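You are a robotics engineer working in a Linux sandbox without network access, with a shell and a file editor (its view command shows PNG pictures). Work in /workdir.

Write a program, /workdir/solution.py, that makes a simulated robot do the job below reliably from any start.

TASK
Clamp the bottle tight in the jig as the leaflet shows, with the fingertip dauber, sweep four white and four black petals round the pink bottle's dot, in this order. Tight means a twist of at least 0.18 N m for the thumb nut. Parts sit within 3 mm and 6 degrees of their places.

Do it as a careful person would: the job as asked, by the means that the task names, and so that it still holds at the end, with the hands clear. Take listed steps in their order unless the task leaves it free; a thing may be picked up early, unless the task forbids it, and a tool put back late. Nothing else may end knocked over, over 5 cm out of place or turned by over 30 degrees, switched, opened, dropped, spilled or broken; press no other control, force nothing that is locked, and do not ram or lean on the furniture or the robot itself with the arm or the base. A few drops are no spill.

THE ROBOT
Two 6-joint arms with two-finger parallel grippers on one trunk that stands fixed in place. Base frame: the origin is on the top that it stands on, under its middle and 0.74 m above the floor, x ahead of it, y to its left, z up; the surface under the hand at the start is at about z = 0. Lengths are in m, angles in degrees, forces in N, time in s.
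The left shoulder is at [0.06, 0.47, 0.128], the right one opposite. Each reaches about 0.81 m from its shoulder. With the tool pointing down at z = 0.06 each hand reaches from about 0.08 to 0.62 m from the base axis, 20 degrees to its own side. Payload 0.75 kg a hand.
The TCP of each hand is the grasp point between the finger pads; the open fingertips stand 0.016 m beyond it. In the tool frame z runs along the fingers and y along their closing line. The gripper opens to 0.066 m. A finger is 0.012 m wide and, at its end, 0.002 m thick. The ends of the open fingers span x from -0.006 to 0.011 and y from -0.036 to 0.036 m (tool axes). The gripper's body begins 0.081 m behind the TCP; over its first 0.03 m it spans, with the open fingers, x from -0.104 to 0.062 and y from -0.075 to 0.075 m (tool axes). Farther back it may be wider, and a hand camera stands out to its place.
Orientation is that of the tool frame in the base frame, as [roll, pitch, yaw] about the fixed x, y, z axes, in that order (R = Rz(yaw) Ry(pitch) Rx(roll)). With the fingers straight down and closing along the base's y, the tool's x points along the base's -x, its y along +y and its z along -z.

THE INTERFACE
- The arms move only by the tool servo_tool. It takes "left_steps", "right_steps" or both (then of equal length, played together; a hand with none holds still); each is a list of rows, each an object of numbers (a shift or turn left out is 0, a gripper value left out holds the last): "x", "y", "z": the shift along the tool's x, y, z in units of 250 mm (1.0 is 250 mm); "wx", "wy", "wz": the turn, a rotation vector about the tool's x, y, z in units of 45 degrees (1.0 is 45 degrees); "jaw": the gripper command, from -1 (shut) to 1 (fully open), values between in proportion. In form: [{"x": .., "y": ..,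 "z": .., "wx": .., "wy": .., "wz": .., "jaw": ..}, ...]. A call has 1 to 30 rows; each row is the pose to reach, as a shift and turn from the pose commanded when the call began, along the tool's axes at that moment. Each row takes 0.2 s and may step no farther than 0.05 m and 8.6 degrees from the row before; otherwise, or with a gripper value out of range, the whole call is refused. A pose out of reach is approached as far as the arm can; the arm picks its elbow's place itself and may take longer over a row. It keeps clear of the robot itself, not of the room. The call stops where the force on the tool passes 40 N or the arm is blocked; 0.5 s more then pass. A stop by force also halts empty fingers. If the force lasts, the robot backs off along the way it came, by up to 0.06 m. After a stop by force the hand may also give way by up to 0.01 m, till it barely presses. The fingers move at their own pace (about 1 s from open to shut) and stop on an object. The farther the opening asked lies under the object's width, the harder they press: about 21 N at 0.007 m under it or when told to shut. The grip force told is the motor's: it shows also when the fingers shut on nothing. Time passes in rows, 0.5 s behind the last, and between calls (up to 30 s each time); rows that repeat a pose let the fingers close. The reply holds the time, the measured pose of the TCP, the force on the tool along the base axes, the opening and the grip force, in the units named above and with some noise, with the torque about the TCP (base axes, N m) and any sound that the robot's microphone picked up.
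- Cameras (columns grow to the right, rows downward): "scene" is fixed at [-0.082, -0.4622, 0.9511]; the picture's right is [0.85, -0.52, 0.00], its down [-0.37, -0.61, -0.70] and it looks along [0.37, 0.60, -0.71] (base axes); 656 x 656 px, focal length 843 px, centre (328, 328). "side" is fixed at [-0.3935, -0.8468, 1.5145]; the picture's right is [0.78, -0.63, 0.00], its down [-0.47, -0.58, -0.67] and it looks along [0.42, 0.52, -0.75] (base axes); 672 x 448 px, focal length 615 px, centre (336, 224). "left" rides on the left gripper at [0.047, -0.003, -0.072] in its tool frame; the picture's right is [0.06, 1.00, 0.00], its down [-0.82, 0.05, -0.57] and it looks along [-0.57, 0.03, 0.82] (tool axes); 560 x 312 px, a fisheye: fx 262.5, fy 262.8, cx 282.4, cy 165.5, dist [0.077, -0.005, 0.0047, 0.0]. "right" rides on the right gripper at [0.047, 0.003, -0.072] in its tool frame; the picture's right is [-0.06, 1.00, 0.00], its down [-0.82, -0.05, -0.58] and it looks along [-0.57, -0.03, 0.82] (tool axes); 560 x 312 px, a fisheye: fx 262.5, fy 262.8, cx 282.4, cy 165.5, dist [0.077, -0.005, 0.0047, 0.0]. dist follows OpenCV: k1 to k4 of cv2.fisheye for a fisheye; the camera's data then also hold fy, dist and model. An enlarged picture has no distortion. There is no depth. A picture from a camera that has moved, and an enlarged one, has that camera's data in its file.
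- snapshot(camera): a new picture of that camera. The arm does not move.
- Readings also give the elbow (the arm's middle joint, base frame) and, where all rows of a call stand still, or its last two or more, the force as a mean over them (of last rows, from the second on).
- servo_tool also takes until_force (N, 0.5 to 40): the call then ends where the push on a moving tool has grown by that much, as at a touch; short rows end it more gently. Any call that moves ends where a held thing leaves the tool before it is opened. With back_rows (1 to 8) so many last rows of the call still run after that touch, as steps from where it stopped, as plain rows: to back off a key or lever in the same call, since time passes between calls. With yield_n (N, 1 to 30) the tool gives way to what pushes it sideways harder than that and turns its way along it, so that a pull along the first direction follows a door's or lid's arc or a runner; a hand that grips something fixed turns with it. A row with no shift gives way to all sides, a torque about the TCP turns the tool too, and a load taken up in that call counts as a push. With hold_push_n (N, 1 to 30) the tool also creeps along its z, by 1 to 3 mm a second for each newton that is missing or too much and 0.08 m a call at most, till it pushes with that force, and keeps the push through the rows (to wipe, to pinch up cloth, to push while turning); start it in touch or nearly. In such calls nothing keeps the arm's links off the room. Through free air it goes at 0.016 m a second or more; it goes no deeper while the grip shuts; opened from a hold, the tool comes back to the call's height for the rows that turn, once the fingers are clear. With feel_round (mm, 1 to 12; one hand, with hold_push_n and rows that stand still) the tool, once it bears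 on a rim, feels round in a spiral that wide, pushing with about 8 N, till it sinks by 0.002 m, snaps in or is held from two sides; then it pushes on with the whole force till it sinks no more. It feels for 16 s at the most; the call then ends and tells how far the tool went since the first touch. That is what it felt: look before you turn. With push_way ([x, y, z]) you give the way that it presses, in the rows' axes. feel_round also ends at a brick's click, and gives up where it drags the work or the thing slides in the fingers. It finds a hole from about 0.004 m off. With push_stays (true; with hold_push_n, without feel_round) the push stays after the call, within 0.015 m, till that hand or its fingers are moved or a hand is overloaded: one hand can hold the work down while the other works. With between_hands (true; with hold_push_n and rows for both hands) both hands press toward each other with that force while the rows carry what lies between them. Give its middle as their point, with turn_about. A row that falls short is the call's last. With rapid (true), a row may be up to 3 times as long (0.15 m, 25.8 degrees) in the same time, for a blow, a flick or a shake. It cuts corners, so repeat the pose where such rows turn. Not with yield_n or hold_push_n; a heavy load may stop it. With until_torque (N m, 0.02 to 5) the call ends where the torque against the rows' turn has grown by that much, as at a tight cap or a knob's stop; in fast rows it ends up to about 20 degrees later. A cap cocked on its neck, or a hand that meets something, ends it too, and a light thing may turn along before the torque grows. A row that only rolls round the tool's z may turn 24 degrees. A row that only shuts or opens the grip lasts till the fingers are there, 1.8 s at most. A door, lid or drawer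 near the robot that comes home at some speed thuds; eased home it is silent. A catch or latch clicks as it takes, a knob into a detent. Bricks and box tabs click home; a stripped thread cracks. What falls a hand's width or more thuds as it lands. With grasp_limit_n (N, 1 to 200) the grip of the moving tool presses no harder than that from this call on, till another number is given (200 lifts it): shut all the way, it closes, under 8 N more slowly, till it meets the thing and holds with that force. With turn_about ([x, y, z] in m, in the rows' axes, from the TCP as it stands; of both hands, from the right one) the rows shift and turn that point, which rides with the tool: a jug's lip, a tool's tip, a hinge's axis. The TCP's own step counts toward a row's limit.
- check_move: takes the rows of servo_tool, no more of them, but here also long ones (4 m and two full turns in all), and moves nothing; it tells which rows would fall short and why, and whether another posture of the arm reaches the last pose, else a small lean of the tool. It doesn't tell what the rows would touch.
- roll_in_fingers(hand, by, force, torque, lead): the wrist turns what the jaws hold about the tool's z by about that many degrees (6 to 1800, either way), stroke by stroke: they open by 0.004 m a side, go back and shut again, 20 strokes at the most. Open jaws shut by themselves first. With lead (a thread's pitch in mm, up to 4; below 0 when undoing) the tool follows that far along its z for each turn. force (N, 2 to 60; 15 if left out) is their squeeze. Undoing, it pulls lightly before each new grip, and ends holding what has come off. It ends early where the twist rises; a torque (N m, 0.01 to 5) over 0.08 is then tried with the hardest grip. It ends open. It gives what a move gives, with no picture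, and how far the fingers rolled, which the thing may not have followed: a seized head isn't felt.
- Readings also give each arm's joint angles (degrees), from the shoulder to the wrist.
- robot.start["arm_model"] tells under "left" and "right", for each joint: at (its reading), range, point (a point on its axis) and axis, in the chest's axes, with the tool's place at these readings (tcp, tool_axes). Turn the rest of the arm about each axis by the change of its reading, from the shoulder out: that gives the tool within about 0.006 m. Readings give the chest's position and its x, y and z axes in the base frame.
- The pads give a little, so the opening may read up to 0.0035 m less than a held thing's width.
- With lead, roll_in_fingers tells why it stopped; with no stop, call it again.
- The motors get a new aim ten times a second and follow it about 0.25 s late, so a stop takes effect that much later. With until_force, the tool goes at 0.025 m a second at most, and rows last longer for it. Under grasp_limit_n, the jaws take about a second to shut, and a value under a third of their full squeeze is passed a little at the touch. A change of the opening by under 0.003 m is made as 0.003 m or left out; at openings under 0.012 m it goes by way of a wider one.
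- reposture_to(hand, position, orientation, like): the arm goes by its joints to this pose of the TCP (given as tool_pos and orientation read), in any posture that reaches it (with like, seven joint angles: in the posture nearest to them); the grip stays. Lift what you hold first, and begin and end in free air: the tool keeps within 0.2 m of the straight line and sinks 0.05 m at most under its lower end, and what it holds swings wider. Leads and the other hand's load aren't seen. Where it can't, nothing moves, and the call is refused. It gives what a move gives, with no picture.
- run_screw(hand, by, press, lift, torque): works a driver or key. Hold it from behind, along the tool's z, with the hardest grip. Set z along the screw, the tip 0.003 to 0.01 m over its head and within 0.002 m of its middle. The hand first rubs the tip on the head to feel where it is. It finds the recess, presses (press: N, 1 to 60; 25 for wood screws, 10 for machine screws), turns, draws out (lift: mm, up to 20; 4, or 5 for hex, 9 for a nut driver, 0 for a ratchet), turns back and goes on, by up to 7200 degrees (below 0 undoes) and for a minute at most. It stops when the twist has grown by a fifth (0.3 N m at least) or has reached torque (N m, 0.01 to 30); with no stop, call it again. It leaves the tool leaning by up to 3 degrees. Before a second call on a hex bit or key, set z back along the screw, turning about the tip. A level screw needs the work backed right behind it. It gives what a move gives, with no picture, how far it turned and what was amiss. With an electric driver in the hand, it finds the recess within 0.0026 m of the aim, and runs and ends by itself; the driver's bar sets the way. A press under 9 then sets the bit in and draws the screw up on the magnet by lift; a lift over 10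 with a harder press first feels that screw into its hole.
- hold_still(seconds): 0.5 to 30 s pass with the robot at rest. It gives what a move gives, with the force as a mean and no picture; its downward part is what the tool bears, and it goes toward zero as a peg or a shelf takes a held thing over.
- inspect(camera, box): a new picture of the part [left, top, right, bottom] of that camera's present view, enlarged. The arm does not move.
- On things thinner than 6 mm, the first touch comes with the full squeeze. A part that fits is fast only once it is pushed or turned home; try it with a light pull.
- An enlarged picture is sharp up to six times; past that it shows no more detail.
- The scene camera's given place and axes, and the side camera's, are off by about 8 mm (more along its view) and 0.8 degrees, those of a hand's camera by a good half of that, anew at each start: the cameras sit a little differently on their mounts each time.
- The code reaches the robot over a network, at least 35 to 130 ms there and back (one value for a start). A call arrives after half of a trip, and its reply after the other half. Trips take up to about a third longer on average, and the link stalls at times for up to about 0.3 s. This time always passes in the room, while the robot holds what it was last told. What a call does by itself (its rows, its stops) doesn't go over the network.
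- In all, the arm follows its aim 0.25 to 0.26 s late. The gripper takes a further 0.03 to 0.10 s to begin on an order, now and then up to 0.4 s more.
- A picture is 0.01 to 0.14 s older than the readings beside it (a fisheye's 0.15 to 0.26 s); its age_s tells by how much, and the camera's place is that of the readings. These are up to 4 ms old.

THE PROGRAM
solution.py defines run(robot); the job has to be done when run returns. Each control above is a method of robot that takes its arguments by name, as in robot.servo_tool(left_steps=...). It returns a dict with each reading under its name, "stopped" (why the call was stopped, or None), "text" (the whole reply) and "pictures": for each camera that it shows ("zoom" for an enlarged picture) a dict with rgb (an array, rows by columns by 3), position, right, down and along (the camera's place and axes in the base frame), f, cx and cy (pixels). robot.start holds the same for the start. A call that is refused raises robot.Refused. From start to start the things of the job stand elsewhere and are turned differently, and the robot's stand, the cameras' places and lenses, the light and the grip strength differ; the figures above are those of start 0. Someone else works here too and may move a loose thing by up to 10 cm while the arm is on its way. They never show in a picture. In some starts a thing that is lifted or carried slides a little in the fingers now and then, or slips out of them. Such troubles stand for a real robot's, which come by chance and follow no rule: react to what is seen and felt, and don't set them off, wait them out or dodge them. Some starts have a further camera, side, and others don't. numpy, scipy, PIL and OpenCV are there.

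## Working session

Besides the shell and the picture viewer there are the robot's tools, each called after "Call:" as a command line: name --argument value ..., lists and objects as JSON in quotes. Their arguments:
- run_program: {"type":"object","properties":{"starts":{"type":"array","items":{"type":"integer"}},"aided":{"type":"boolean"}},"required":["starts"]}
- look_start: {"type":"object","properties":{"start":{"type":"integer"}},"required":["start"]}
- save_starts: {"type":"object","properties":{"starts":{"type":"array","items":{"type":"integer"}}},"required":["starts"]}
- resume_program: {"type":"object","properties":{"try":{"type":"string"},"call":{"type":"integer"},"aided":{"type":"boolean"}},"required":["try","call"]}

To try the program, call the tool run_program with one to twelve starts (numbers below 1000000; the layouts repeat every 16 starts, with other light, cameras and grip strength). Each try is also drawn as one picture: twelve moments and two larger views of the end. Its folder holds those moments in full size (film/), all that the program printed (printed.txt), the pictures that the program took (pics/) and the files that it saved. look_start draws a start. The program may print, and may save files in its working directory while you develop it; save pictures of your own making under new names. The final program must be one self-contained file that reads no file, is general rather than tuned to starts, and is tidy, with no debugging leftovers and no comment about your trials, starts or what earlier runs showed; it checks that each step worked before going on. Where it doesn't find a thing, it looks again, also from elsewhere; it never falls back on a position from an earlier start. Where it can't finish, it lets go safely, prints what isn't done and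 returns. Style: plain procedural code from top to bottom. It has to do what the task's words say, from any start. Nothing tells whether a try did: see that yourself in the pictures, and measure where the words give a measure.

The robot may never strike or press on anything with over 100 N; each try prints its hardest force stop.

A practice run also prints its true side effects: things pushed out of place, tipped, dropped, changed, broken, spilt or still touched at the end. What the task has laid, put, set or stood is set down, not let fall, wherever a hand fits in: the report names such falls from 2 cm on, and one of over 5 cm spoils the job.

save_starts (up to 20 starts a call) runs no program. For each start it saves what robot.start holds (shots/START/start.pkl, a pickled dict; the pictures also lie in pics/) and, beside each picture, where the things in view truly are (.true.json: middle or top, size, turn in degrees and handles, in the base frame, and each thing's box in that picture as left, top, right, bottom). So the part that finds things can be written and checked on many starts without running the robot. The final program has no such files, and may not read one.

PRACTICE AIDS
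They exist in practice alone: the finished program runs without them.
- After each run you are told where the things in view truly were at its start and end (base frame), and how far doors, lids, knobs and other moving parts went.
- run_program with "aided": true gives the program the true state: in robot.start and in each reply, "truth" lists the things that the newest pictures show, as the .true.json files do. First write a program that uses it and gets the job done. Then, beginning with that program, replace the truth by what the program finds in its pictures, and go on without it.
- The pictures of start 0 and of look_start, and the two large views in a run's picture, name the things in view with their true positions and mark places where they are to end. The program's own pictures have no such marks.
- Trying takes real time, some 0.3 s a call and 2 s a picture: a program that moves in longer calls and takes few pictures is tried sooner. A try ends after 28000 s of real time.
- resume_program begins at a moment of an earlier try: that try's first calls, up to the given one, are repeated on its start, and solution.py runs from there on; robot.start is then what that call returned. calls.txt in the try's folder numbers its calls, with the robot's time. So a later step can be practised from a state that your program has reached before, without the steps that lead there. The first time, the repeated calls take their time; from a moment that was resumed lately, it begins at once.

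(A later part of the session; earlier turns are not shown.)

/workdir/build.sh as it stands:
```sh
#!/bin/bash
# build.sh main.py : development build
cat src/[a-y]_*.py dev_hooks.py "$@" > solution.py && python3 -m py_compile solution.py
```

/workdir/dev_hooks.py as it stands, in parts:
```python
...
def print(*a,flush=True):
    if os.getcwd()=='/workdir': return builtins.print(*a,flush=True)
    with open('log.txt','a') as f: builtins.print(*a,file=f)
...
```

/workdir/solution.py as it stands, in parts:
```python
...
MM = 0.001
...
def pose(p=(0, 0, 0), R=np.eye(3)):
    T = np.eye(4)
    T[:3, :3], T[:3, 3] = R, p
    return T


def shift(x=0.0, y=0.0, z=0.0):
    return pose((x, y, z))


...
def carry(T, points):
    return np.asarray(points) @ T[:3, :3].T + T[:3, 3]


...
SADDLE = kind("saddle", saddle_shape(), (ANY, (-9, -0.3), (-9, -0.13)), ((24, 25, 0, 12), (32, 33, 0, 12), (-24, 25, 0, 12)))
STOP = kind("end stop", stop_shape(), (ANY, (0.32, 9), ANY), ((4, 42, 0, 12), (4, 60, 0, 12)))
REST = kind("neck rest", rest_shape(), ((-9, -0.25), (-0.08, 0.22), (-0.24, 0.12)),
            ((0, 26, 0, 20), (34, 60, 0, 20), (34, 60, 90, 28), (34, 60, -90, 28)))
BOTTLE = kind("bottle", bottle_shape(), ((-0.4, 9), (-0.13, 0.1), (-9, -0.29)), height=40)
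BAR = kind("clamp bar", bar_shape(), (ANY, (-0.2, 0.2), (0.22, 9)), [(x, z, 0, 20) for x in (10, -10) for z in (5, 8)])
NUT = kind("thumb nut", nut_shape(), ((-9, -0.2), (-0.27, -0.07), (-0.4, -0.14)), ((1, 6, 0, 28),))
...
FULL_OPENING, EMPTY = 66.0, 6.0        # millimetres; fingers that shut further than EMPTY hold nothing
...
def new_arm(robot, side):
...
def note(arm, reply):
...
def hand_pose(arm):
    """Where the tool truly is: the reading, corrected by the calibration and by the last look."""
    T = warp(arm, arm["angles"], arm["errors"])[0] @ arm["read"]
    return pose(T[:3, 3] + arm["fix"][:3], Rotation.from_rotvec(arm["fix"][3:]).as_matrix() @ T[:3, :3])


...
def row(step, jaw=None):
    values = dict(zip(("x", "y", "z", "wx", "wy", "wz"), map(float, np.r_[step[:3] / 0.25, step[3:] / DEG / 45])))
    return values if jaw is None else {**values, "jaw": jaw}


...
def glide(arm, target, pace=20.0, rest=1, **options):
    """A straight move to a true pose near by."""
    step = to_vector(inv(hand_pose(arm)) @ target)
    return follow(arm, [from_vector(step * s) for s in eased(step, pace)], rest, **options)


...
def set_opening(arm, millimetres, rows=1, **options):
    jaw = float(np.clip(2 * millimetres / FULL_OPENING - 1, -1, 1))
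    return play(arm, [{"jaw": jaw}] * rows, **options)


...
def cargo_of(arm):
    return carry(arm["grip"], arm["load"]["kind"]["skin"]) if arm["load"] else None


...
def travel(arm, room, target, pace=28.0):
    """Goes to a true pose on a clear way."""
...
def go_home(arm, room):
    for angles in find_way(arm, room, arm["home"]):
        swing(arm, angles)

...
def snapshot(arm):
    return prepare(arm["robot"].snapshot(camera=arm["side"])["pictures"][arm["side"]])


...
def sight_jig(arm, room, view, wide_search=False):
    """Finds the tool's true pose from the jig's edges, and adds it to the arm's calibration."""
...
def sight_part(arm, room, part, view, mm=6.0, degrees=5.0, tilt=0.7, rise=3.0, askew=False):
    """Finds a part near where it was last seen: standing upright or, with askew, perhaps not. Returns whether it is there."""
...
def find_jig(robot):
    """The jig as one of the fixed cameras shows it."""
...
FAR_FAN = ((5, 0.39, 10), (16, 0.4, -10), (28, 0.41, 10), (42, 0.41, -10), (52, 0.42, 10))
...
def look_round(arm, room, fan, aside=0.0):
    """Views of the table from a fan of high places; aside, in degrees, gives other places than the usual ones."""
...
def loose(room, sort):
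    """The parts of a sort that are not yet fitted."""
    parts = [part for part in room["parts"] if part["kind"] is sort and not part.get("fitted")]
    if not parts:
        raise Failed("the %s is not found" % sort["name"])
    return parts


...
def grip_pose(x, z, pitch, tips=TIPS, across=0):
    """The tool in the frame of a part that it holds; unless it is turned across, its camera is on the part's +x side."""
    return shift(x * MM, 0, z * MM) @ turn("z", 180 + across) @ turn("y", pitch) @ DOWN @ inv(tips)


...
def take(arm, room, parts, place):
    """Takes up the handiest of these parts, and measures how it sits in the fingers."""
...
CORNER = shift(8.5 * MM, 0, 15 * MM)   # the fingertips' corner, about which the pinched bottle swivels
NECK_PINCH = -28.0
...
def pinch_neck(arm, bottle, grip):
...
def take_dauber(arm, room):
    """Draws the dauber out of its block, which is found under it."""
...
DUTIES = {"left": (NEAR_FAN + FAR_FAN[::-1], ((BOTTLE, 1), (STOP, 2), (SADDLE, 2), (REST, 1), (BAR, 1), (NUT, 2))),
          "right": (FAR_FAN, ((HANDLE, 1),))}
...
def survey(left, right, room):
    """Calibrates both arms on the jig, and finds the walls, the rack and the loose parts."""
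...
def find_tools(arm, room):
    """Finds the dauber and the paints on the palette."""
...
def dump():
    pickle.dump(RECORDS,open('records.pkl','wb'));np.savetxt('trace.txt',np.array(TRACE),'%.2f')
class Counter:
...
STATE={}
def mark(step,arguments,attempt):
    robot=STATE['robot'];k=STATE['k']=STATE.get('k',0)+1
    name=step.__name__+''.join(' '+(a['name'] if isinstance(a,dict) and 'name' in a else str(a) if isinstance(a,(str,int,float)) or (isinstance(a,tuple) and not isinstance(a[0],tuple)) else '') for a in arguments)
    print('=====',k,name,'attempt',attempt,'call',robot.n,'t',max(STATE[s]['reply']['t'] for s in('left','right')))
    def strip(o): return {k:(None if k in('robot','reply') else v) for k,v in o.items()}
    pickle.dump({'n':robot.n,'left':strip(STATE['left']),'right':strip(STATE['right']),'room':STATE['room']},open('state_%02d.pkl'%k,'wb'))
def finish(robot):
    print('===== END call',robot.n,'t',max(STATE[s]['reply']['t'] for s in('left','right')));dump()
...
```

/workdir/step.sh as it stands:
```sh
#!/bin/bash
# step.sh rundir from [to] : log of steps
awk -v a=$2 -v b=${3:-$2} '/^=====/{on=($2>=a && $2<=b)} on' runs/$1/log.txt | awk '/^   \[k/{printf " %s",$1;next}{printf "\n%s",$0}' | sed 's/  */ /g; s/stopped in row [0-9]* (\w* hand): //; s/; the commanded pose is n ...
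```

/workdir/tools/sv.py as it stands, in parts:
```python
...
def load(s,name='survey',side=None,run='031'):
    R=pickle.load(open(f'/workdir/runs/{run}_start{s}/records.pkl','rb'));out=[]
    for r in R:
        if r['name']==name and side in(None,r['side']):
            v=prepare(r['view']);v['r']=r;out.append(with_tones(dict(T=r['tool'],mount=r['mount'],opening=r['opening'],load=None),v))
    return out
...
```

```bash
cd /workdir; ./step.sh 046_start23 6 8; echo ------; ./step.sh 046_start26 7 9 | cut -c1-170
```

```text
===== 6 find_loose attempt 0 call 84 t 176.9
 bottle [154.86 -8.07 40. -90.14] peak 0.88 colour 0.78 views 4
 end stop [ 156.17 275.77 4. -179.75] peak 0.73 colour 0.82 views 5
 end stop [ 156.11 376.77 4. -179.31] peak 0.69 colour 0.86 views 5
 saddle [ 44.92 331.59 -0. 147.95] peak 0.80 colour 0.76 views 4
 saddle [-56.54 407.97 -0. 96.47] peak 0.75 colour 0.70 views 2
 neck rest [-153.53 237.04 -0. 43.73] peak 0.74 colour 0.82 views 1
 clamp bar [226.48 423.83 -0. -87.85] peak 0.87 colour 0.75 views 5
 thumb nut [-108.31 71.07 -0. -134.13] peak 0.71 colour 0.53 views 4
 thumb nut [ -55.36 246.81 -0. -175.94] peak 0.67 colour 0.55 views 5
===== 7 fit_part saddle (0, -105, 6.0) 12 attempt 0 call 84 t 176.9
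grasp [ 44.92 331.59 147.95] 1.0 0 (0, 0, 0)
grasp [-56.54 407.97 96.47] 1.6 180 (0, 0, 0)
saddle match 0.96 of 219 [-0.04 0.39 -0.88 0.01 -0.11 -0.08] [k001]
saddle match 0.98 of 218 [-0.57 0.26 -0.14 0.04 -0.21 -0.05] [k002]
settled [-0.42 -0.15 -0.31 -0.03 -0.17 -0.19]
closed 10.8 27.8
load match 0.97 of 189 [-0. -0.22 -0.38 -0.23 -0.55 -0.33] [k003]
load match 0.99 of 189 [-0.05 -0.03 -0.29 -0.01 -0.43 -0.03] [k004]
fetched 0.6939060740180326 [ 0.01 -0. -1. ] [-20.04 0.08 39.79]
way with 1 vias; gaps [20. 20. 20.]
Trouble: the left arm the held thing left the tool
jig match 1.00 of 206 [-0.08 0.17 -0.16 -0.04 0.09 -0.01]
jig match 0.91 of 396 [-0.81 -0.86 -0.35 -0.29 0.19 -0.23]
jig match 0.96 of 251 [ 0.57 -0.25 -0.57 -0.17 -0.13 -0.06]
jig match 0.95 of 239 [-0.31 -0.09 -0.42 0.06 -0.03 -0.01]
jig match 0.97 of 591 [ 0.64 -0.83 -1.62 -0.01 -0.14 0.01]
jig match 0.98 of 324 [ 0.43 -0.26 -0.17 -0.18 -0.05 -0.14]
jig match 0.99 of 280 [-0.46 0.38 -0.47 0.02 -0.09 0.07]
jig match 0.99 of 510 [-0.57 0.86 -0.7 0.11 -0.04 0.04]
jig match 1.00 of 56 [-0.06 -0.16 -0.06 0.12 0.08 -0.04]
jig match 1.00 of 91 [-0.37 -0.1 -0.02 0.1 -0.03 0.11]
 bottle [154.38 -7.43 40. -90.09] peak 0.88 colour 0.76 views 3
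 end stop [ 155.21 276.78 4. -179.16] peak 0.72 colour 0.82 views 4
 end stop [ 156.86 377.1 4. -179.32] peak 0.69 colour 0.86 views 4
 saddle [ 54.38 327.15 -0. 151.38] peak 0.79 colour 0.82 views 0
 saddle [-56.85 407.96 -0. 96.45] peak 0.74 colour 0.70 views 2
 neck rest [-153.3 237.55 -0. 43.71] peak 0.74 colour 0.81 views 2
 clamp bar [226.59 424.76 -0. -87.99] peak 0.87 colour 0.74 views 4
 thumb nut [-108.13 71.43 -0. -135.14] peak 0.72 colour 0.54 views 2
 thumb nut [ -55.38 246.54 -0. -167.57] peak 0.69 colour 0.55 views 5
 thumb nut [ -8.02 518.8 -0. -49.33] peak 0.37 colour 0.31 views 0
 thumb nut [ 329.39 528.19 -0. -141.87] peak 0.30 colour 0.27 views 0
 thumb nut [-148.62 -290.85 0. 52.2 ] peak 0.27 colour 0.32 views 0
 thumb nut [ 102.82 -236.92 -0. -38.99] peak 0.27 colour 0.52 views 0
 thumb nut [-120.1 -268.92 0. 170.59] peak 0.27 colour 0.17 views 0
 thumb nut [ 20.87 518.41 -0. -51.51] peak 0.24 colour 0.19 views 0
===== 8 fit_part saddle (0, -105, 6.0) 12 attempt 1 call 119 t 256.3
jig match 0.91 of 510 [-0.09 0.81 1.18 -0.08 -0.38 0.09]
 located 0.61 of 170
 located 0.62 of 177
saddle match 0.62 of 177 [ 4.07 -1. -6.55 -1.94 0.09 0.19] [k005]
jig match 0.94 of 561 [ 0.3 0.12 -0.08 0.08 -0.1 -0.06]
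 located 0.63 of 183
 located 0.62 of 176
saddle match 0.63 of 183 [ 4.79 -0.25 -3.81 -0.83 -0.49 0.64] [k006]
jig match 0.97 of 635 [ 0.1 -0.13 -0.17 -0.05 0.05 0.06]
 located 0.78 of 175
 located 0.67 of 190
saddle match 0.78 of 175 [14.36 -0.17 -2.97 -0.66 3.03 0.53] [k007]
grasp [ -14.36 -104.83 -179.4 ] 1.8 180 (0, 0, 0)
grasp [-56.85 407.96 96.45] 13.7 180 (0, 0, 0)
saddle match 0.64 of 167 [17.41 -0.74 -1.1 0.11 0.16 -0.19] [k008]
saddle match 0.63 of 168 [17.59 -0.74 -0.92 0.1 -0.02 -0.21] [k009]
Trouble: the saddle is not where it was
jig match 0.99 of 243 [-0.79 0.14 0.41 0. 0.25 -0.01]
jig match 0.87 of 447 [-0.02 -0.44 -0.26 -0.15 0.02 -0.09]
jig match 0.95 of 257 [ 0.68 -0.53 -0.61 -0.17 -0.1 -0.05]
jig match 0.93 of 238 [-0. 0.31 -0.5 0.21 -0.05 -0.04]
jig match 0.97 of 637 [ 0.05 0.17 -0.64 0.23 -0.09 0.08]
jig match 0.96 of 330 [-0.23 -0.25 -0.29 -0.17 0.04 0.03]
jig match 0.99 of 322 [-0.53 0.32 -0.85 -0.03 -0.04 -0.01]
jig match 0.99 of 558 [-0.32 0.76 -0.97 0.21 -0.03 0.03]
jig match 1.00 of 67 [-0.06 -0.15 -0.1 0.14 0.06 -0.07]
jig match 1.00 of 96 [-0.51 -0.18 -0.12 0.2 -0.07 0.07]
 bottle [154.39 -8.24 40. -90.06] peak 0.88 colour 0.76 views 3
 end stop [ 155.88 276.64 4. -179.43] peak 0.72 colour 0.82 views 4
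 end stop [ 156.62 375.85 4. -179.11] peak 0.70 colour 0.86 views 4
 saddle [ 53.7 326.77 -0. 149.32] peak 0.79 colour 0.83 views 0
 saddle [-56.91 407.97 -0. 96.5 ] peak 0.74 colour 0.71 views 2
 saddle [ 56.18 342.19 -0. 149.96] peak 0.57 colour 0.29 views 0
 saddle [ 75.4 349.76 -0. -27.93] peak 0.22 colour 0.11 views 0
 neck rest [-153.78 237.34 -0. 43.67] peak 0.74 colour 0.82 views 1
 clamp bar [226.19 424.35 -0. -87.92] peak 0.86 colour 0.76 views 5
 thumb nut [-108.52 70.77 -0. -136.24] peak 0.72 colour 0.54 views 3
 thumb nut [ -55.18 246.72 -0. -163.83] peak 0.67 colour 0.55 views 5

------

===== 7 fit_part saddle (0, -105, 6.0) 12 attempt 0 call 84 t 181.8
grasp [ 36.76 304.33 110.45] 1.3 0 (0, 0, 0)
grasp [-128.55 222.81 88.18] 6.7 0 (0, 30, 0)
saddle match 1.00 of 218 [-0.56 -0.8 -0.41 -0.17 0. 0.23] [k001]
saddle match 0.99 of 217 [ 0.14 0.13 0.55 -0. 0.02 0.13] [k002]
settled [ 0.46 -0.33 -1. 0.24 -0.07 0.32]
closed 10.8 33.0
load match 1.00 of 189 [-0.24 -0.37 -0.62 -0.84 -0.14 0.32] [k003]
load match 1.00 of 190 [-0.3 -0.03 0.32 -0.01 -0.3 -0.17] [k004]
fetched 0.6312993788954466 [ 0.01 -0.02 -1. ] [-21.24 0.53 41.02]
way with 1 vias; gaps [20. 20. 20.]
load match 0.94 of 190 [-0.2 -0.05 0.02 0.17 0.14 -0.07] [k005]
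jig match 0.87 of 247 [ 0.46 0.24 1.09 0.01 -0.01 0.11] [k006]
load match 1.00 of 190 [ 0.56 -0.02 -0.88 -0.06 0.41 0.02] [k007]
jig match 0.93 of 199 [-0.12 0.13 -0.15 0.08 -0.08 0.02] [k008]
eased 14 [-0.24 0.53 0.9 -0.18 0.17 -0.11] [0.9 0.8 9.6]
load match 0.96 of 168 [-0.32 0.05 0.14 0.01 -0.3 -0. ] [k009]
jig match 0.98 of 197 [-0.05 -0.1 0.38 -0.05 0.01 0.03] [k010]
seen [-0.74 0.57 0.51 -0.22 0.46 -0.13]
jig match 0.91 of 358 [ 0.19 0.3 0.02 0.16 -0.05 -0.03]
saddle match 0.93 of 197 [ 0.13 0.32 0.51 -0.03 -0.25 -0.28] [k011]
SEATED saddle [ 0.13 0.32 0.51 -0.03 -0.25 -0.28]
===== 8 fit_part saddle (0, -15, 6.0) 12 attempt 0 call 121 t 256.5
grasp [-128.55 222.81 88.18] 6.6 0 (0, 30, 0)
way with 1 vias; gaps [20. 20. 20.]
saddle match 0.96 of 167 [ 0.55 -0.46 0.19 -0.05 0.03 -0.27] [k012]
saddle match 0.95 of 167 [-0.25 -0.39 -0.09 -0.21 -0.06 -0.04] [k013]
settled [ 0.42 0.34 -0.96 -0.05 0.37 -0.14]
closed 10.8 32.2
load match 0.99 of 140 [ 0.53 0.11 -1.29 0.21 0.88 0.18] [k014]
load match 0.99 of 140 [-0.02 0.1 0.02 -0.32 -0. -0.16] [k015]
fetched 0.4089600799553193 [ 0.49 0. -0.87] [-29.3 -0.23 25.17]
way with 1 vias; gaps [19.87 20. 20. ]
Trouble: the left arm the held thing left the tool
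jig match 0.98 of 193 [-0.85 0.11 -0.11 0.14 -0.16 -0.01]
jig match 0.97 of 358 [-0.6 -1.03 -0.33 -0.01 0.05 -0.15]
jig match 0.94 of 248 [-0.32 0.41 -0.32 0.27 -0.04 -0.11]
jig match 0.97 of 236 [-0.5 -0.6 0.14 -0.06 0.23 -0.09]
jig match 0.97 of 581 [ 0.19 -0.38 -0.9 -0.18 0.1 -0.13]
jig match 0.99 of 257 [-0.66 -0.12 -0.14 0.09 0.13 0.02]
jig match 1.00 of 262 [ 0.51 0.8 -0.56 0.1 -0. 0.02]
jig match 1.00 of 440 [-1.02 0.82 0.22 0.12 0.21 0.09]
jig match 0.96 of 26 [ 0.28 0.06 0.1 -0.03 0.14 0.21]
jig match 1.00 of 54 [-0.19 0.01 0.06 -0.02 -0.06 0.07]
 bottle [155.42 -9.03 40. -90.15] peak 0.88 colour 0.77 views 3
 end stop [ 156.31 276.19 4. -179.14] peak 0.73 colour 0.84 views 5
 end stop [ 156.47 376.12 4. -179.35] peak 0.70 colour 0.86 views 4
 neck rest [ 95.43 447.45 -0. -107.56] peak 0.63 colour 0.90 views 2
 clamp bar [179.96 460.91 -0. 138.97] peak 0.83 colour 0.81 views 2
 thumb nut [ 24.94 227.36 -0. -97.56] peak 0.67 colour 0.51 views 4
 thumb nut [-31.87 453.07 -0. 143.76] peak 0.63 colour 0.50 views 2
 thumb nut [-171.35 -295.56 -0. 136.17] peak 0.51 colour 0.61 views 0
 thumb nut [ 88.36 -243.59 -0. 114.76] peak 0.44 colour 0.45 views 0
 thumb nut [ 104.32 -205.33 -0. -168.06] peak 0.44 colour 0.28 views 0
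 thumb nut [ -1.74 520.08 -0. -56.98] peak 0.41 colour 0.34 views 0
 thumb nut [-148.02 -272.47 -0. -161.07] peak 0.40 colour 0.30 views 0
 thumb nut [146.46 517.85 -0. -59.82] peak 0.35 colour 0.26 views 0
===== 9 fit_part saddle (0, -15, 6.0) 12 attempt 1 call 157 t 311.6
jig match 0.95 of 501 [-0.15 0.53 0.38 0.18 -0.02 0.17]
 located 0.63 of 171
 located 0.65 of 163
saddle match 0.63 of 171 [ 3.77 0.23 -6.29 0.36 0.37 -0.95] [k016]
jig match 0.98 of 505 [ 0.01 0.05 0.01 0.04 -0.02 -0.06]
 located 0.64 of 184
 located 0.68 of 161
saddle match 0.68 of 161 [ 2.92 0.22 -5.73 0.63 1.21 -0.23] [k017]
grasp [ -2.92 -15.22 179.75] 2.7 0 (1, 0, 0)
saddle match 0.66 of 163 [ 2.49 -0.07 -3.02 -0.02 -0.17 -0.13] [k018]
saddle match 0.53 of 143 [ 1. 0.07 -3.89 0.14 -0.05 0.01] [k019]
Trouble: the saddle is not where it was
jig match 1.00 of 206 [-1.65 0.46 0.55 0.11 0.1 -0.02]
jig match 0.97 of 416 [-0.41 -0.31 -0.57 0.05 0.14 -0.13]
jig match 0.92 of 255 [-0.32 0.51 -0.19 0.19 -0.02 -0.06]
jig match 0.92 of 222 [-0.17 -0.36 0.02 -0.04 0.1 -0.1 ]
jig match 0.97 of 588 [ 0.17 -0.26 -0.96 -0.11 0.13 -0.1 ]
jig match 0.97 of 271 [-0.18 -0.01 -0.21 0.06 0.13 0.02]
jig match 1.00 of 268 [ 0.61 0.71 -0.49 0.09 0.06 -0.01]
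jig match 1.00 of 443 [-0.68 0.39 0.26 0.15 0.23 0.01]
jig match 1.00 of 24 [ 0.11 -0.03 -0.01 0.06 0.09 0.14]
jig match 1.00 of 57 [-0. -0.04 0.02 0.01 0.03 0.08]
 bottle [155.47 -8.19 40. -90.17] peak 0.88 colour 0.76 views 4
 end stop [ 156.69 275.77 4. -179.33] peak 0.73 colour 0.82 views 5
 end stop [ 156.36 375.92 4. -179.33] peak 0.70 colour 0.85 views 4
 neck rest [ 95.69 447.34 -0. 72.48] peak 0.63 colour 0.90 views 2
 clamp bar [180.36 460.74 -0. 139.1 ] peak 0.83 colour 0.81 views 2
 thumb nut [ 25.04 227.33 -0. -94.6 ] peak 0.67 colour 0.53 views 4
 thumb nut [-31.95 453.14 -0. 149.15] peak 0.66 colour 0.50 views 2
 thumb nut [-182.21 -306.54 0. 41.82] peak 0.50 colour 0.63 views 0
 thumb nut [-148.47 -282.13 0. 80.62] peak 0.54 colour 0.36 views 0
 thumb nut [ 5.02 518.73 -0. -49.86] peak 0.41 colour 0.34 views 0
 thumb nut [ -24.67 523.13 -0. -105.37] peak 0.38 colour 0.24 views 0
 thumb nut [ 90.59 -233.52 -0. 105.92] peak 0.37 colour 0.37 views 0
 thumb nut [ 108.39 -205.09 -0. 63.83] peak 0.35 colour 0.19 views 0
```

```bash
cd /workdir; sed -n 84,122p runs/046_start23/calls.txt | cut -c1-220; echo; grep -n "left the tool" runs/0*/log.txt | cut -c1-200
```

```text
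84 176.9 s snapshot
85 208.8 s servo_tool
86 212.2 s servo_tool
87 212.3 s snapshot
88 214.9 s servo_tool
89 215.0 s snapshot
90 216.3 s servo_tool
91 217.4 s servo_tool
92 218.8 s servo_tool
93 218.9 s snapshot
94 221.1 s servo_tool
95 221.2 s snapshot
96 224.5 s servo_tool
97 226.1 s hold_still
98 227.7 s servo_tool
99 229.4 s servo_tool
100 233.5 s servo_tool
101 233.6 s snapshot
102 235.5 s servo_tool
103 235.6 s snapshot
104 237.5 s servo_tool
105 237.6 s snapshot
106 239.5 s servo_tool
107 239.6 s snapshot
108 241.5 s servo_tool
109 241.6 s snapshot
110 246.1 s servo_tool
111 246.2 s snapshot
112 249.3 s servo_tool
113 249.4 s snapshot
114 251.3 s servo_tool
115 251.4 s snapshot
116 253.2 s servo_tool
117 253.2 s snapshot
118 256.3 s servo_tool
119 256.4 s snapshot
120 286.3 s servo_tool
121 286.4 s snapshot
122 289.2 s servo_tool

runs/036_start5/log.txt:334:Trouble: the left arm stopped in row 1 (left hand): the held thing left the tool
runs/036_start7/log.txt:209:Trouble: the left arm stopped in row 6 (left hand): the held thing left the tool
runs/036_start8/log.txt:293:Trouble: the left arm stopped in row 10 (left hand): the held thing left the tool
runs/041_start1/log.txt:523:Trouble: the left arm stopped in row 5 (left hand): the held thing left the tool
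runs/042_start14/log.txt:202:Trouble: the left arm stopped in row 6 (left hand): the held thing left the tool
runs/046_start23/log.txt:65:Trouble: the left arm stopped in row 6 (left hand): the held thing left the tool
runs/046_start26/log.txt:104:Trouble: the left arm stopped in row 7 (left hand): the held thing left the tool
```

```bash
cd /workdir; ls runs/046_start23/pics | head -60 | tr '\n' ' '; for r in 036_start5 036_start7 036_start8 041_start1 042_start14; do echo "## $r"; n=$(grep -n "left the tool" runs/$r/log.txt | head -1 | cut -d: -f1); head -$n runs/$r/log.txt | grep -v "^   \[k" | tail -8 | cut -c1-160; head -$n runs/$r/log.txt | grep "=====" | tail -1; done
```

```text
000_left.json 000_left.png 000_right.json 000_right.png 000_scene.json 000_scene.png 000_side.json 000_side.png 001_scene.json 001_scene.png 005_right.json 005_right.png 006_zoom.json 006_zoom.png 008_right.json 008_right.png 009_zoom.json 009_zoom.png 012_right.json 012_right.png 013_zoom.json 013_zoom.png 014_right.json 014_right.png 017_right.json 017_right.png 021_right.json 021_right.png 024_right.json 024_right.png 027_right.json 027_right.png 031_right.json 031_right.png 034_right.json 034_right.png 037_right.json 037_right.png 039_right.json 039_right.png 041_right.json 041_right.png 044_right.json 044_right.png 046_right.json 046_right.png 052_left.json 052_left.png 053_zoom.json 053_zoom.png 055_left.json 055_left.png 057_zoom.json 057_zoom.png 059_left.json 059_left.png 060_zoom.json 060_zoom.png 061_left.json 061_left.png ## 036_start5
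jig match 0.84 of 69 [-0.19 -0.53 -1.17  0.17 -0.38 -0.07]
low [-4.14  0.57 -4.35 -0.26 -2.24 -0.17] 44.699999999999996 -34.92592268821498
Trouble: the left arm stopped in row 4 (left hand): the force on the tool passed its limit at 45 N (the readings are from after the stop)
===== 14 fit_bottle attempt 1 call 384 t 696.0
load match 0.27 of 101 [ 0.76  0.05 -1.98  0.   -1.47 -0.03]
load match 1.00 of 102 [ -1.77   0.6  -18.96  -0.    15.3    0.67]
jig match 1.00 of 2 [-0.08  0.26 -0.13 -0.04 -0.01 -0.01]
Trouble: the left arm stopped in row 1 (left hand): the held thing left the tool
===== 14 fit_bottle attempt 1 call 384 t 696.0
## 036_start7
grasp [-153.47  236.68   43.54] [25.33  0.    0.    0.   22.  ]
way with 1 vias; gaps [20.   20.   15.25]
neck rest match 0.99 of 307 [-0.94 -0.91  0.55 -0.74  0.54 -0.1 ]
neck rest match 0.95 of 295 [ 0.02  0.02  0.4   0.07 -0.14 -0.02]
settled [-0.1  -0.07  1.28  0.24 -0.12  0.07]
closed 22.9 23.5
load match 0.90 of 215 [-2.42  1.01  0.84  3.8   0.07  0.01]
Trouble: the left arm stopped in row 6 (left hand): the held thing left the tool
===== 11 fit_part neck rest (0, 90, 18.0) 105 attempt 0 call 241 t 472.6
## 036_start8
felt [-5.78  1.08 89.19  1.    0.44  0.85]
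   push: None 636.8 [-0.66 -0.15  9.53]
pushed [-4.82  1.31 83.61  1.29  0.43  0.78]
   push: None 640.4 [-1.16  0.82 11.14]
load match 0.96 of 310 [ 5.49 -1.15 -0.96 -0.86 -4.69  0.25]
jig match 0.90 of 388 [-0.07  0.25  0.33  0.11 -0.03  0.08]
seen [ 0.64  0.18 82.24  0.57 -4.25  0.9 ]
Trouble: the left arm stopped in row 10 (left hand): the held thing left the tool
===== 12 fit_part neck rest (0, 90, 18.0) 105 attempt 0 call 308 t 582.3
## 041_start1
eased 44 [-2.39 -0.08 -3.98 -0.58  1.17  0.09]
load match 0.98 of 59 [-2.63  0.06 -2.84  0.24  1.65 -0.15]
jig match 0.90 of 42 [-0.32  0.19 -0.11 -0.01  0.02  0.01]
seen [-2.96 -0.08 -0.2  -0.3  -0.48  0.1 ]
load match 0.62 of 45 [-2.8   0.05 -1.9  -0.26 12.46  0.17]
load match 0.68 of 44 [-1.58 -0.01 -4.11  3.21 19.69 -0.35]
jig match 0.96 of 45 [-0.4   0.24  0.13  0.04  0.05 -0.03]
Trouble: the left arm stopped in row 5 (left hand): the held thing left the tool
===== 17 fit_part thumb nut (36, 90, 113) 10 attempt 0 call 824 t 1164.7
## 042_start14
===== 11 fit_part neck rest (0, 90, 18.0) 105 attempt 0 call 283 t 425.7
grasp [  54.46  329.55 -152.99] 2.4 0 (1, 0, 0)
neck rest match 0.99 of 346 [ 0.59  0.98 -0.01  0.08 -0.22  0.07]
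neck rest match 0.97 of 334 [-0.31 -0.16  0.27  0.13  0.19 -0.08]
settled [ 0.75  0.2   1.32 -0.08  0.27  0.41]
closed 19.0 33.5
load match 0.97 of 320 [-0.29  0.14 -0.21 -0.23 -0.06  0.13]
Trouble: the left arm stopped in row 6 (left hand): the held thing left the tool
===== 11 fit_part neck rest (0, 90, 18.0) 105 attempt 0 call 283 t 425.7
```

View /workdir/runs/046_start23/film.png

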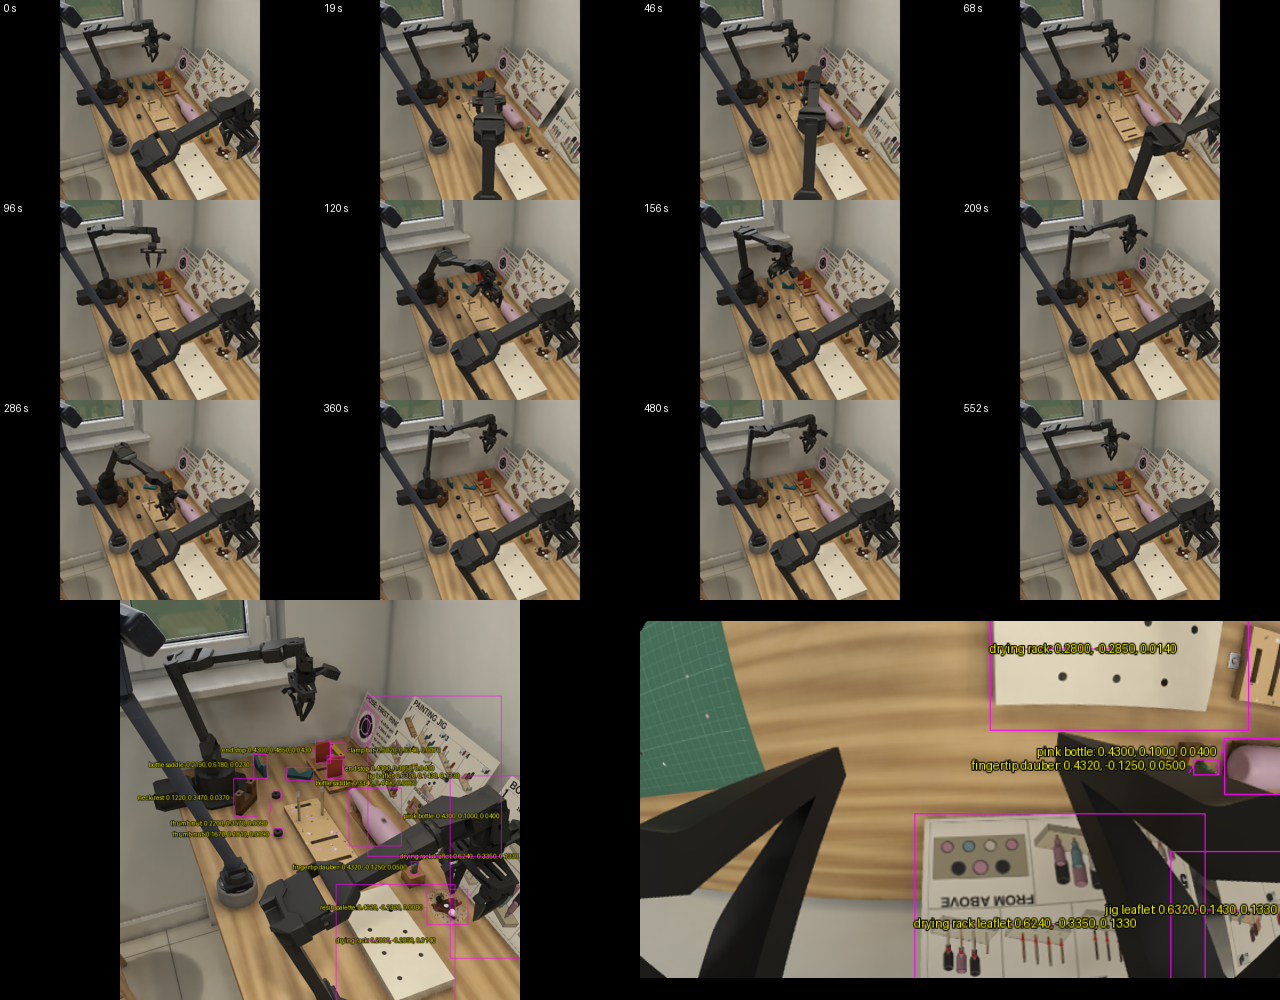

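```bash
cd /workdir; python3 - <<'E'
import json,glob
f=sorted(glob.glob('shots/0/pics/*scene.true.json')+glob.glob('shots/0/*scene.true.json'))[0]
d=json.load(open(f));print(f);print(json.dumps(d)[:1800])
E
cat tools/ed.py; python3 - <<'E'
import pickle
s=pickle.load(open('/workdir/shots/0/start.pkl','rb'));print(s['arm_model']['left']['range'])
E
./step.sh 046_start24 13 14 | cut -c1-150 | head -90; ./step.sh 046_start22 9 10 | grep -v "^ \|^jig" | head -40
```

```text
shots/0/pics/000_scene.true.json
{"time_s": 0.0, "things": [{"name": "bottle saddle", "centre": [0.499, 0.213, 0.023], "size": [0.012, 0.08, 0.046], "yaw": 6.0, "tilt": 0, "foot_top_z": [0.0, 0.046], "box": [397, 319, 440, 373]}, {"name": "end stop", "centre": [0.43, 0.485, 0.043], "size": [0.012, 0.05, 0.078], "yaw": -90.0, "tilt": 0, "foot_top_z": [0.004, 0.082], "box": [274, 228, 304, 273]}, {"name": "bottle saddle", "centre": [0.304, 0.399, 0.023], "size": [0.012, 0.08, 0.046], "yaw": 152.0, "tilt": 0, "foot_top_z": [0.0, 0.046], "box": [243, 291, 252, 347]}, {"name": "end stop", "centre": [0.43, 0.385, 0.043], "size": [0.012, 0.05, 0.078], "yaw": -90.0, "tilt": 0, "foot_top_z": [0.004, 0.082], "box": [305, 262, 336, 308]}, {"name": "neck rest", "centre": [0.177, 0.31, 0.037], "size": [0.02, 0.096, 0.074], "yaw": -140.0, "tilt": 0, "foot_top_z": [0.0, 0.074], "box": [161, 351, 233, 411]}, {"name": "clamp bar", "centre": [0.203, 0.471, 0.007], "size": [0.02, 0.096, 0.014], "yaw": 158.0, "tilt": 0, "foot_top_z": [0.0, 0.014], "box": [163, 298, 178, 347]}, {"name": "pink bottle", "centre": [0.43, 0.1, 0.04], "size": [0.071, 0.071, 0.29], "yaw": 0.0, "tilt": 90, "foot_top_z": [0.003, 0.077], "box": [362, 335, 508, 495]}, {"name": "thumb nut", "centre": [0.361, 0.246, 0.009], "size": [0.028, 0.028, 0.017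], "yaw": -58.0, "tilt": 0, "foot_top_z": [0.0, 0.017], "box": [320, 363, 339, 381]}, {"name": "thumb nut", "centre": [0.463, 0.581, 0.009], "size": [0.028, 0.028, 0.017], "yaw": -14.0, "tilt": 0, "foot_top_z": [0.0, 0.017], "box": [271, 222, 287, 236]}, {"name": "fingertip dauber", "centre": [0.432, -0.125, 0.05], "size": [0.016, 0.016, 0.092], "yaw": -90.0, "tilt": 2, "foot_top_z": [0.004, 0.096], "box": [525, 496, 550, 535]}, {"name": "drying rack", "centre": [0.28, -0.285, 0.014], "size": [0.3, 0.14,
class Ed:
    def __init__(s,p): s.p='/workdir/src/'+p;s.s=open(s.p).read()
    def rep(s,a,b,new):
        i=s.s.index(a);s.s=s.s[:i]+new+(s.s[s.s.index(b,i+1):] if b else '');s.save()
    def sub(s,a,b):
        assert s.s.count(a)==1,(s.s.count(a),a)
        s.s=s.s.replace(a,b);s.save()
    def add(s,t): s.s+=t;s.save()
    def save(s): open(s.p,'w').write(s.s)
[[-175.0, 175.0], [-104.0, 70.0], [0.0, 0.0], [2.0, 178.0], [-175.0, 175.0], [-105.0, 126.0], [-175.0, 175.0]]

===== 13 fit_part clamp bar (0, 90, 92) 31 attempt 0 call 443 t 660.7
grasp [ 14.63 445.12 -143.32] 13.6 0 (1, -10, 0)
way with 1 vias; gaps [20. 11.1 11.3]
clamp bar match 1.00 of 201 [-0.42 0.45 0.06 -0.03 0.05 -0.08] [k069]
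clamp bar match 0.04 of 171 [-0.05 0.08 -0.27 -0. -0.02 -0.04] [k070]
Trouble: the clamp bar is not where it was
Trouble: the left arm the force on the tool passed its limit at 42 N (the readings are from after the stop)
way with 3 vias; gaps [-16.92 -1.32 4.12 15.71 20. ]
jig match 0.95 of 155 [-0.56 0.39 0.07 0.14 -0.05 -0.1 ]
jig match 0.86 of 242 [ 0.13 -0.11 0.44 0.04 -0.14 -0.06]
jig match 0.93 of 189 [-0.17 0.32 -0.4 0.24 -0.06 -0.02]
jig match 0.89 of 146 [-0.07 -0.12 -0.59 0.12 0.01 0.01]
jig match 0.94 of 302 [ 0.22 0.08 -0.94 0.21 -0.04 0.02]
jig match 0.93 of 169 [-0.47 0.18 -1.36 0.26 -0.06 -0.06]
jig match 0.85 of 104 [ 0.31 -0.49 0.46 0.04 0.03 -0.12]
jig match 0.97 of 231 [ 0.48 0.03 -0.57 0.17 -0.06 -0.06]
jig match 1.00 of 47 [ 0. -0.27 -0.19 0.23 0.12 -0.02]
jig match 1.00 of 87 [-0.1 -0.31 -0.19 0.23 0.06 0.01]
 clamp bar [-69.97 469.42 0. 34.85] peak 0.78 colour 0.83 views 1
 thumb nut [ 76.58 -51.42 0. -96.12] peak 0.75 colour 0.49 views 7
 thumb nut [-197.28 220.42 0. 127.32] peak 0.60 colour 0.55 views 2
 thumb nut [ 1.87 521.16 0. -33.76] peak 0.45 colour 0.28 views 0
 thumb nut [ 330.09 528.61 0. -149.94] peak 0.29 colour 0.32 views 0
 thumb nut [290.05 518.29 0. -44.72] peak 0.27 colour 0.19 views 0
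 thumb nut [402.62 484.33 0. 127.85] peak 0.27 colour 0.81 views 0
 thumb nut [ 31.58 518. 0. -47.43] peak 0.24 colour 0.20 views 0
 thumb nut [250.67 517.79 0. -58.06] peak 0.24 colour 0.20 views 0
===== 14 fit_part clamp bar (0, 90, 92) 31 attempt 2 call 485 t 729.1
grasp [-69.97 469.42 34.85] 35.3 180 (1, 0, -22)
way with 1 vias; gaps [20. 20. 20.]
clamp bar match 0.98 of 254 [ 0.04 0.18 0.06 -0.48 0.04 0.06] [k071]
clamp bar match 0.94 of 254 [ 0.11 0.38 0.55 -0.14 -0.14 -0.02] [k072]
settled [-0.87 -0.27 -0.67 -0.13 -0.04 -0.29]
closed 21.1 32.9
load match 0.92 of 231 [ 0.01 -0.73 0.15 0.05 -0.26 -0.47] [k073]
 located 0.53 of 225
 located 0.93 of 214
load match 0.93 of 214 [ 0.22 -0.51 -1.15 -15.29 0.39 0.1 ] [k074]
fetched 10.368380620520739 [-0. 0.12 -0.99] [-4.96 -1.69 23.23]
way with 1 vias; gaps [12.11 20. 20. ]
load match 0.97 of 214 [-0.04 0.03 -0.3 -0.28 0.53 -0.03] [k075]
jig match 0.91 of 149 [ 0.1 -0.02 0.03 0.23 -0.22 0.02] [k076]
load match 0.97 of 214 [ 0.07 -0.02 -0.28 -0.04 0.28 0.01] [k077]
jig match 0.95 of 145 [-0.27 0.28 0.18 0.07 -0.01 -0.02] [k078]
eased 9 [ 0.29 0.01 31.42 -0.13 -0.17 -0.01] [ 2.3 -0.9 12.1]
felt [-0.08 0.68 10.16 -0.31 -0.27 0.2 ] [ 1.23 -0.35 5.66] it sank and bears again, or is held from two sides
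eased 15 [ 1.16 0.6 3.14 -0.2 -0.2 0.13] [-2.6 5.4 10.7]
load match 0.92 of 197 [-0.17 0.03 -0.36 -0.01 -1.58 -0.1 ] [k079]
jig match 0.97 of 196 [-0.34 -0. -0.17 0.11 0.15 -0.03] [k080]
seen [ 0.52 0.68 3.9 -0.1 1.24 0.09]
jig match 0.96 of 191 [ 0.2 -0.05 0.05 -0.04 -0. 0.01]
clamp bar match 0.98 of 180 [ 0.65 -0.55 1.02 -0.5 -0.35 0.24] [k081]
SEATED clamp bar [ 0.65 -0.55 1.02 -0.5 -0.35 0.24]


===== 9 fit_part end stop (0, -154, 6.0) 12 attempt 0 call 185 t 322.6
grasp [ 156.68 377.35 -179.81] 0.7 0 (0, 0, 0)
grasp [ 157. 275.87 -179.9 ] 0.8 0 (0, 0, 0)
way with 1 vias; gaps [20. 20. 20.]
end stop match 0.84 of 141 [ 1.9 2.2 1.02 0.55 0.02 -0.39] [k024]
end stop match 1.00 of 118 [ 0.7 -0.18 0.45 -0.31 -0.3 0.24] [k025]
settled [-0.66 0.45 -0.55 -0.07 0.01 0.08]
closed 10.8 32.9
load match 0.98 of 122 [ 0.04 -0.13 -0.59 0.14 1.05 0.07] [k026]
load match 0.99 of 141 [-2.5 0.48 8.57 -0.37 0.14 -0.32] [k027]
load match 0.99 of 145 [-2.34 0.05 0.79 0.07 3.13 0.38] [k028]
fetched 0.6748724355990615 [-0.08 -0. -1. ] [-0.61 -0.03 67.07]
way with 3 vias; gaps [15.37 20. 20. 20. 20. ]
load match 0.98 of 149 [-0.35 -0.01 0.28 0.14 0.78 -0.06] [k029]
load match 0.90 of 144 [ 0.55 0.05 -1.13 -0.22 3.57 -0.16] [k031]
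eased 2 [-1.33 -2.25 14.77 -0.35 -0.78 0.05] [ 4.9 -12. 8.6]
felt [-10.89 0.65 11.48 0.72 0.29 -0.36] [-0.79 -1.01 5.99] None
eased 8 [ 3.1 -1.02 4.59 -0.46 -0.26 0.14] [ 0.2 -2.3 8.9]
load match 0.88 of 152 [ -0.87 -0.47 -0.35 1.22 -15.99 -0.43] [k033]
seen [-11.34 0.69 9.27 0.96 15.75 0.31]
load match 0.82 of 161 [-0.29 -0.03 0.51 0.41 -2.63 -0.7 ] [k035]
load match 0.90 of 177 [-0.39 0.38 0.33 -0.73 0.51 0.67] [k037]
eased 9 [ 0.8 0.94 0.75 -0.44 -0.4 -0.08] [ 6.2 -13.8 10.2]
load match 0.90 of 154 [ 0.25 -0.02 -0.43 -0.47 1.58 0.45] [k039]
seen [ 1.77 0.74 1.41 -0.71 -2.12 -0.48]
end stop match 0.94 of 82 [ 0.45 -1.04 5.37 -0.79 1.4 -0.16] [k041]
SEATED end stop [ 0.45 -1.04 5.37 -0.79 1.4 -0.16]
Trouble: the end stop does not sit right
===== 10 fit_part end stop (0, -154, 6.0) 12 attempt 1 call 270 t 436.7
end stop match 0.87 of 155 [ 0.37 0.93 1.53 0.66 -0.25 0.09] [k042]
SEATED end stop [ 0.37 0.93 1.53 0.66 -0.25 0.09]
```

```bash
cd /workdir; cat > /tmp/x2.py <<'E'

def tell(robot, label):
    out=[]
    for cam in ('scene','side','left','right'):
        if cam in robot.start['pictures']:
            out+= [t for t in robot.snapshot(camera=cam)['truth'] if not any(t['centre']==o['centre'] for o in out)]
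    pickle.dump(out,open('truth_%s.pkl'%label,'wb'))
    for t in out:
        if 'leaf' not in t['name'] and 'rack' not in t['name']: print('   T',label,t['name'],t['centre'],t['yaw'],t['tilt'],t['foot_top_z'])

def drop(arm,rng,extra=8):
    way=np.r_[rng.uniform(-0.02,0.02,2),0.06]
    R=hand_pose(arm)[:3,:3]
    k=rng.integers(0,4)
    jaw=2*(arm['opening']+extra)/FULL_OPENING-1
    rows=[row(np.r_[R.T@way*(i+1)/6,0,0,0],min(jaw,1) if i>=k else None) for i in range(6)]
    z=carry(hand_pose(arm),cargo_of(arm))[:,2].min()
    arm['robot'].servo_tool(**{arm['side']+'_steps':rows})
    note(arm,arm['robot'].hold_still(seconds=1.0))
    print('DROP',arm['load']['kind']['name'],'from',z,'+',k)
    arm['load']['fitted']=True;arm['load']=None

def run(robot):
    robot = Counter(robot)
    left, right = new_arm(robot, "left"), new_arm(robot, "right")
    room = {"jig": None, "racks": [], "parts": [], "walls": [], "paints": None, "dot": None}
    STATE.update(robot=robot, left=left, right=right, room=room)
    rng=np.random.default_rng(int(abs(robot.start['left_tool_pos'][0])*1e5))
    try:
        room["jig"] = find_jig(robot)
        survey(left, right, room)
        tell(robot,'before')
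        arm=left
        for sort,seat in ((SADDLE,(0,-105,6)),(SADDLE,(0,-15,6)),(STOP,(0,-154,6)),(STOP,(0,154,6)),(REST,(0,90,18)),(BAR,(0,90,92)),(NUT,(36,90,113)),(NUT,(-36,90,113)),(BOTTLE,0)):
            try:
                mark(take,(sort,),0)
                if sort is BOTTLE:
                    b=loose(room,BOTTLE)[0]
                    grip = grip_pose(NECK_PINCH, 0, 45, CORNER)
                    set_opening(arm, FULL_OPENING, 4)
                    travel(arm, room, shift(z=0.08) @ b["pose"] @ grip)
                    for rise, mm in ((0.03, 6), (0.006, 3)):
                        view = snapshot(arm);sight_jig(arm, room, view);sight_part(arm, room, b, view, mm, mm / 2)
                        glide(arm, shift(z=rise) @ b["pose"] @ grip, 10)
                    pinch_neck(arm, b, grip)
                    glide(arm, shift(z=0.06) @ b["pose"] @ shift(0.008) @ grip, 6)
                    drop(arm,rng,15)
                else:
                    take(arm,room,loose(room,sort),room['jig']['pose']@pose(np.array(seat)*MM))
                    drop(arm,rng,4)
            except Failed as f:
                print('Trouble:',f)
                if arm['load']: arm['load']['fitted']=True
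                set_opening(arm,50,3);arm['load']=None
                glide(arm, hand_pose(arm) @ shift(z=-0.05), 8)
        mark(look_round,(),0)
        look_round(arm,room,DUTIES['left'][0]);look_round(arm,room,DUTIES['left'][0],10)
        go_home(arm,room)
        tell(robot,'left')
        arm=right
        find_tools(arm,room)
        take_dauber(arm,room)
        drop(arm,rng,4)
        mark(look_round,(),0)
        look_round(arm,room,FAR_FAN);look_round(arm,room,FAR_FAN,10)
        go_home(arm,room)
        tell(robot,'end')
    except Failed as f:
        print('Stopped',f)
    finally:
        finish(robot)
E
cp solution.py /tmp/solution_046.py; ./build.sh tools/common.py /tmp/x2.py
```

```text
(no output)
```

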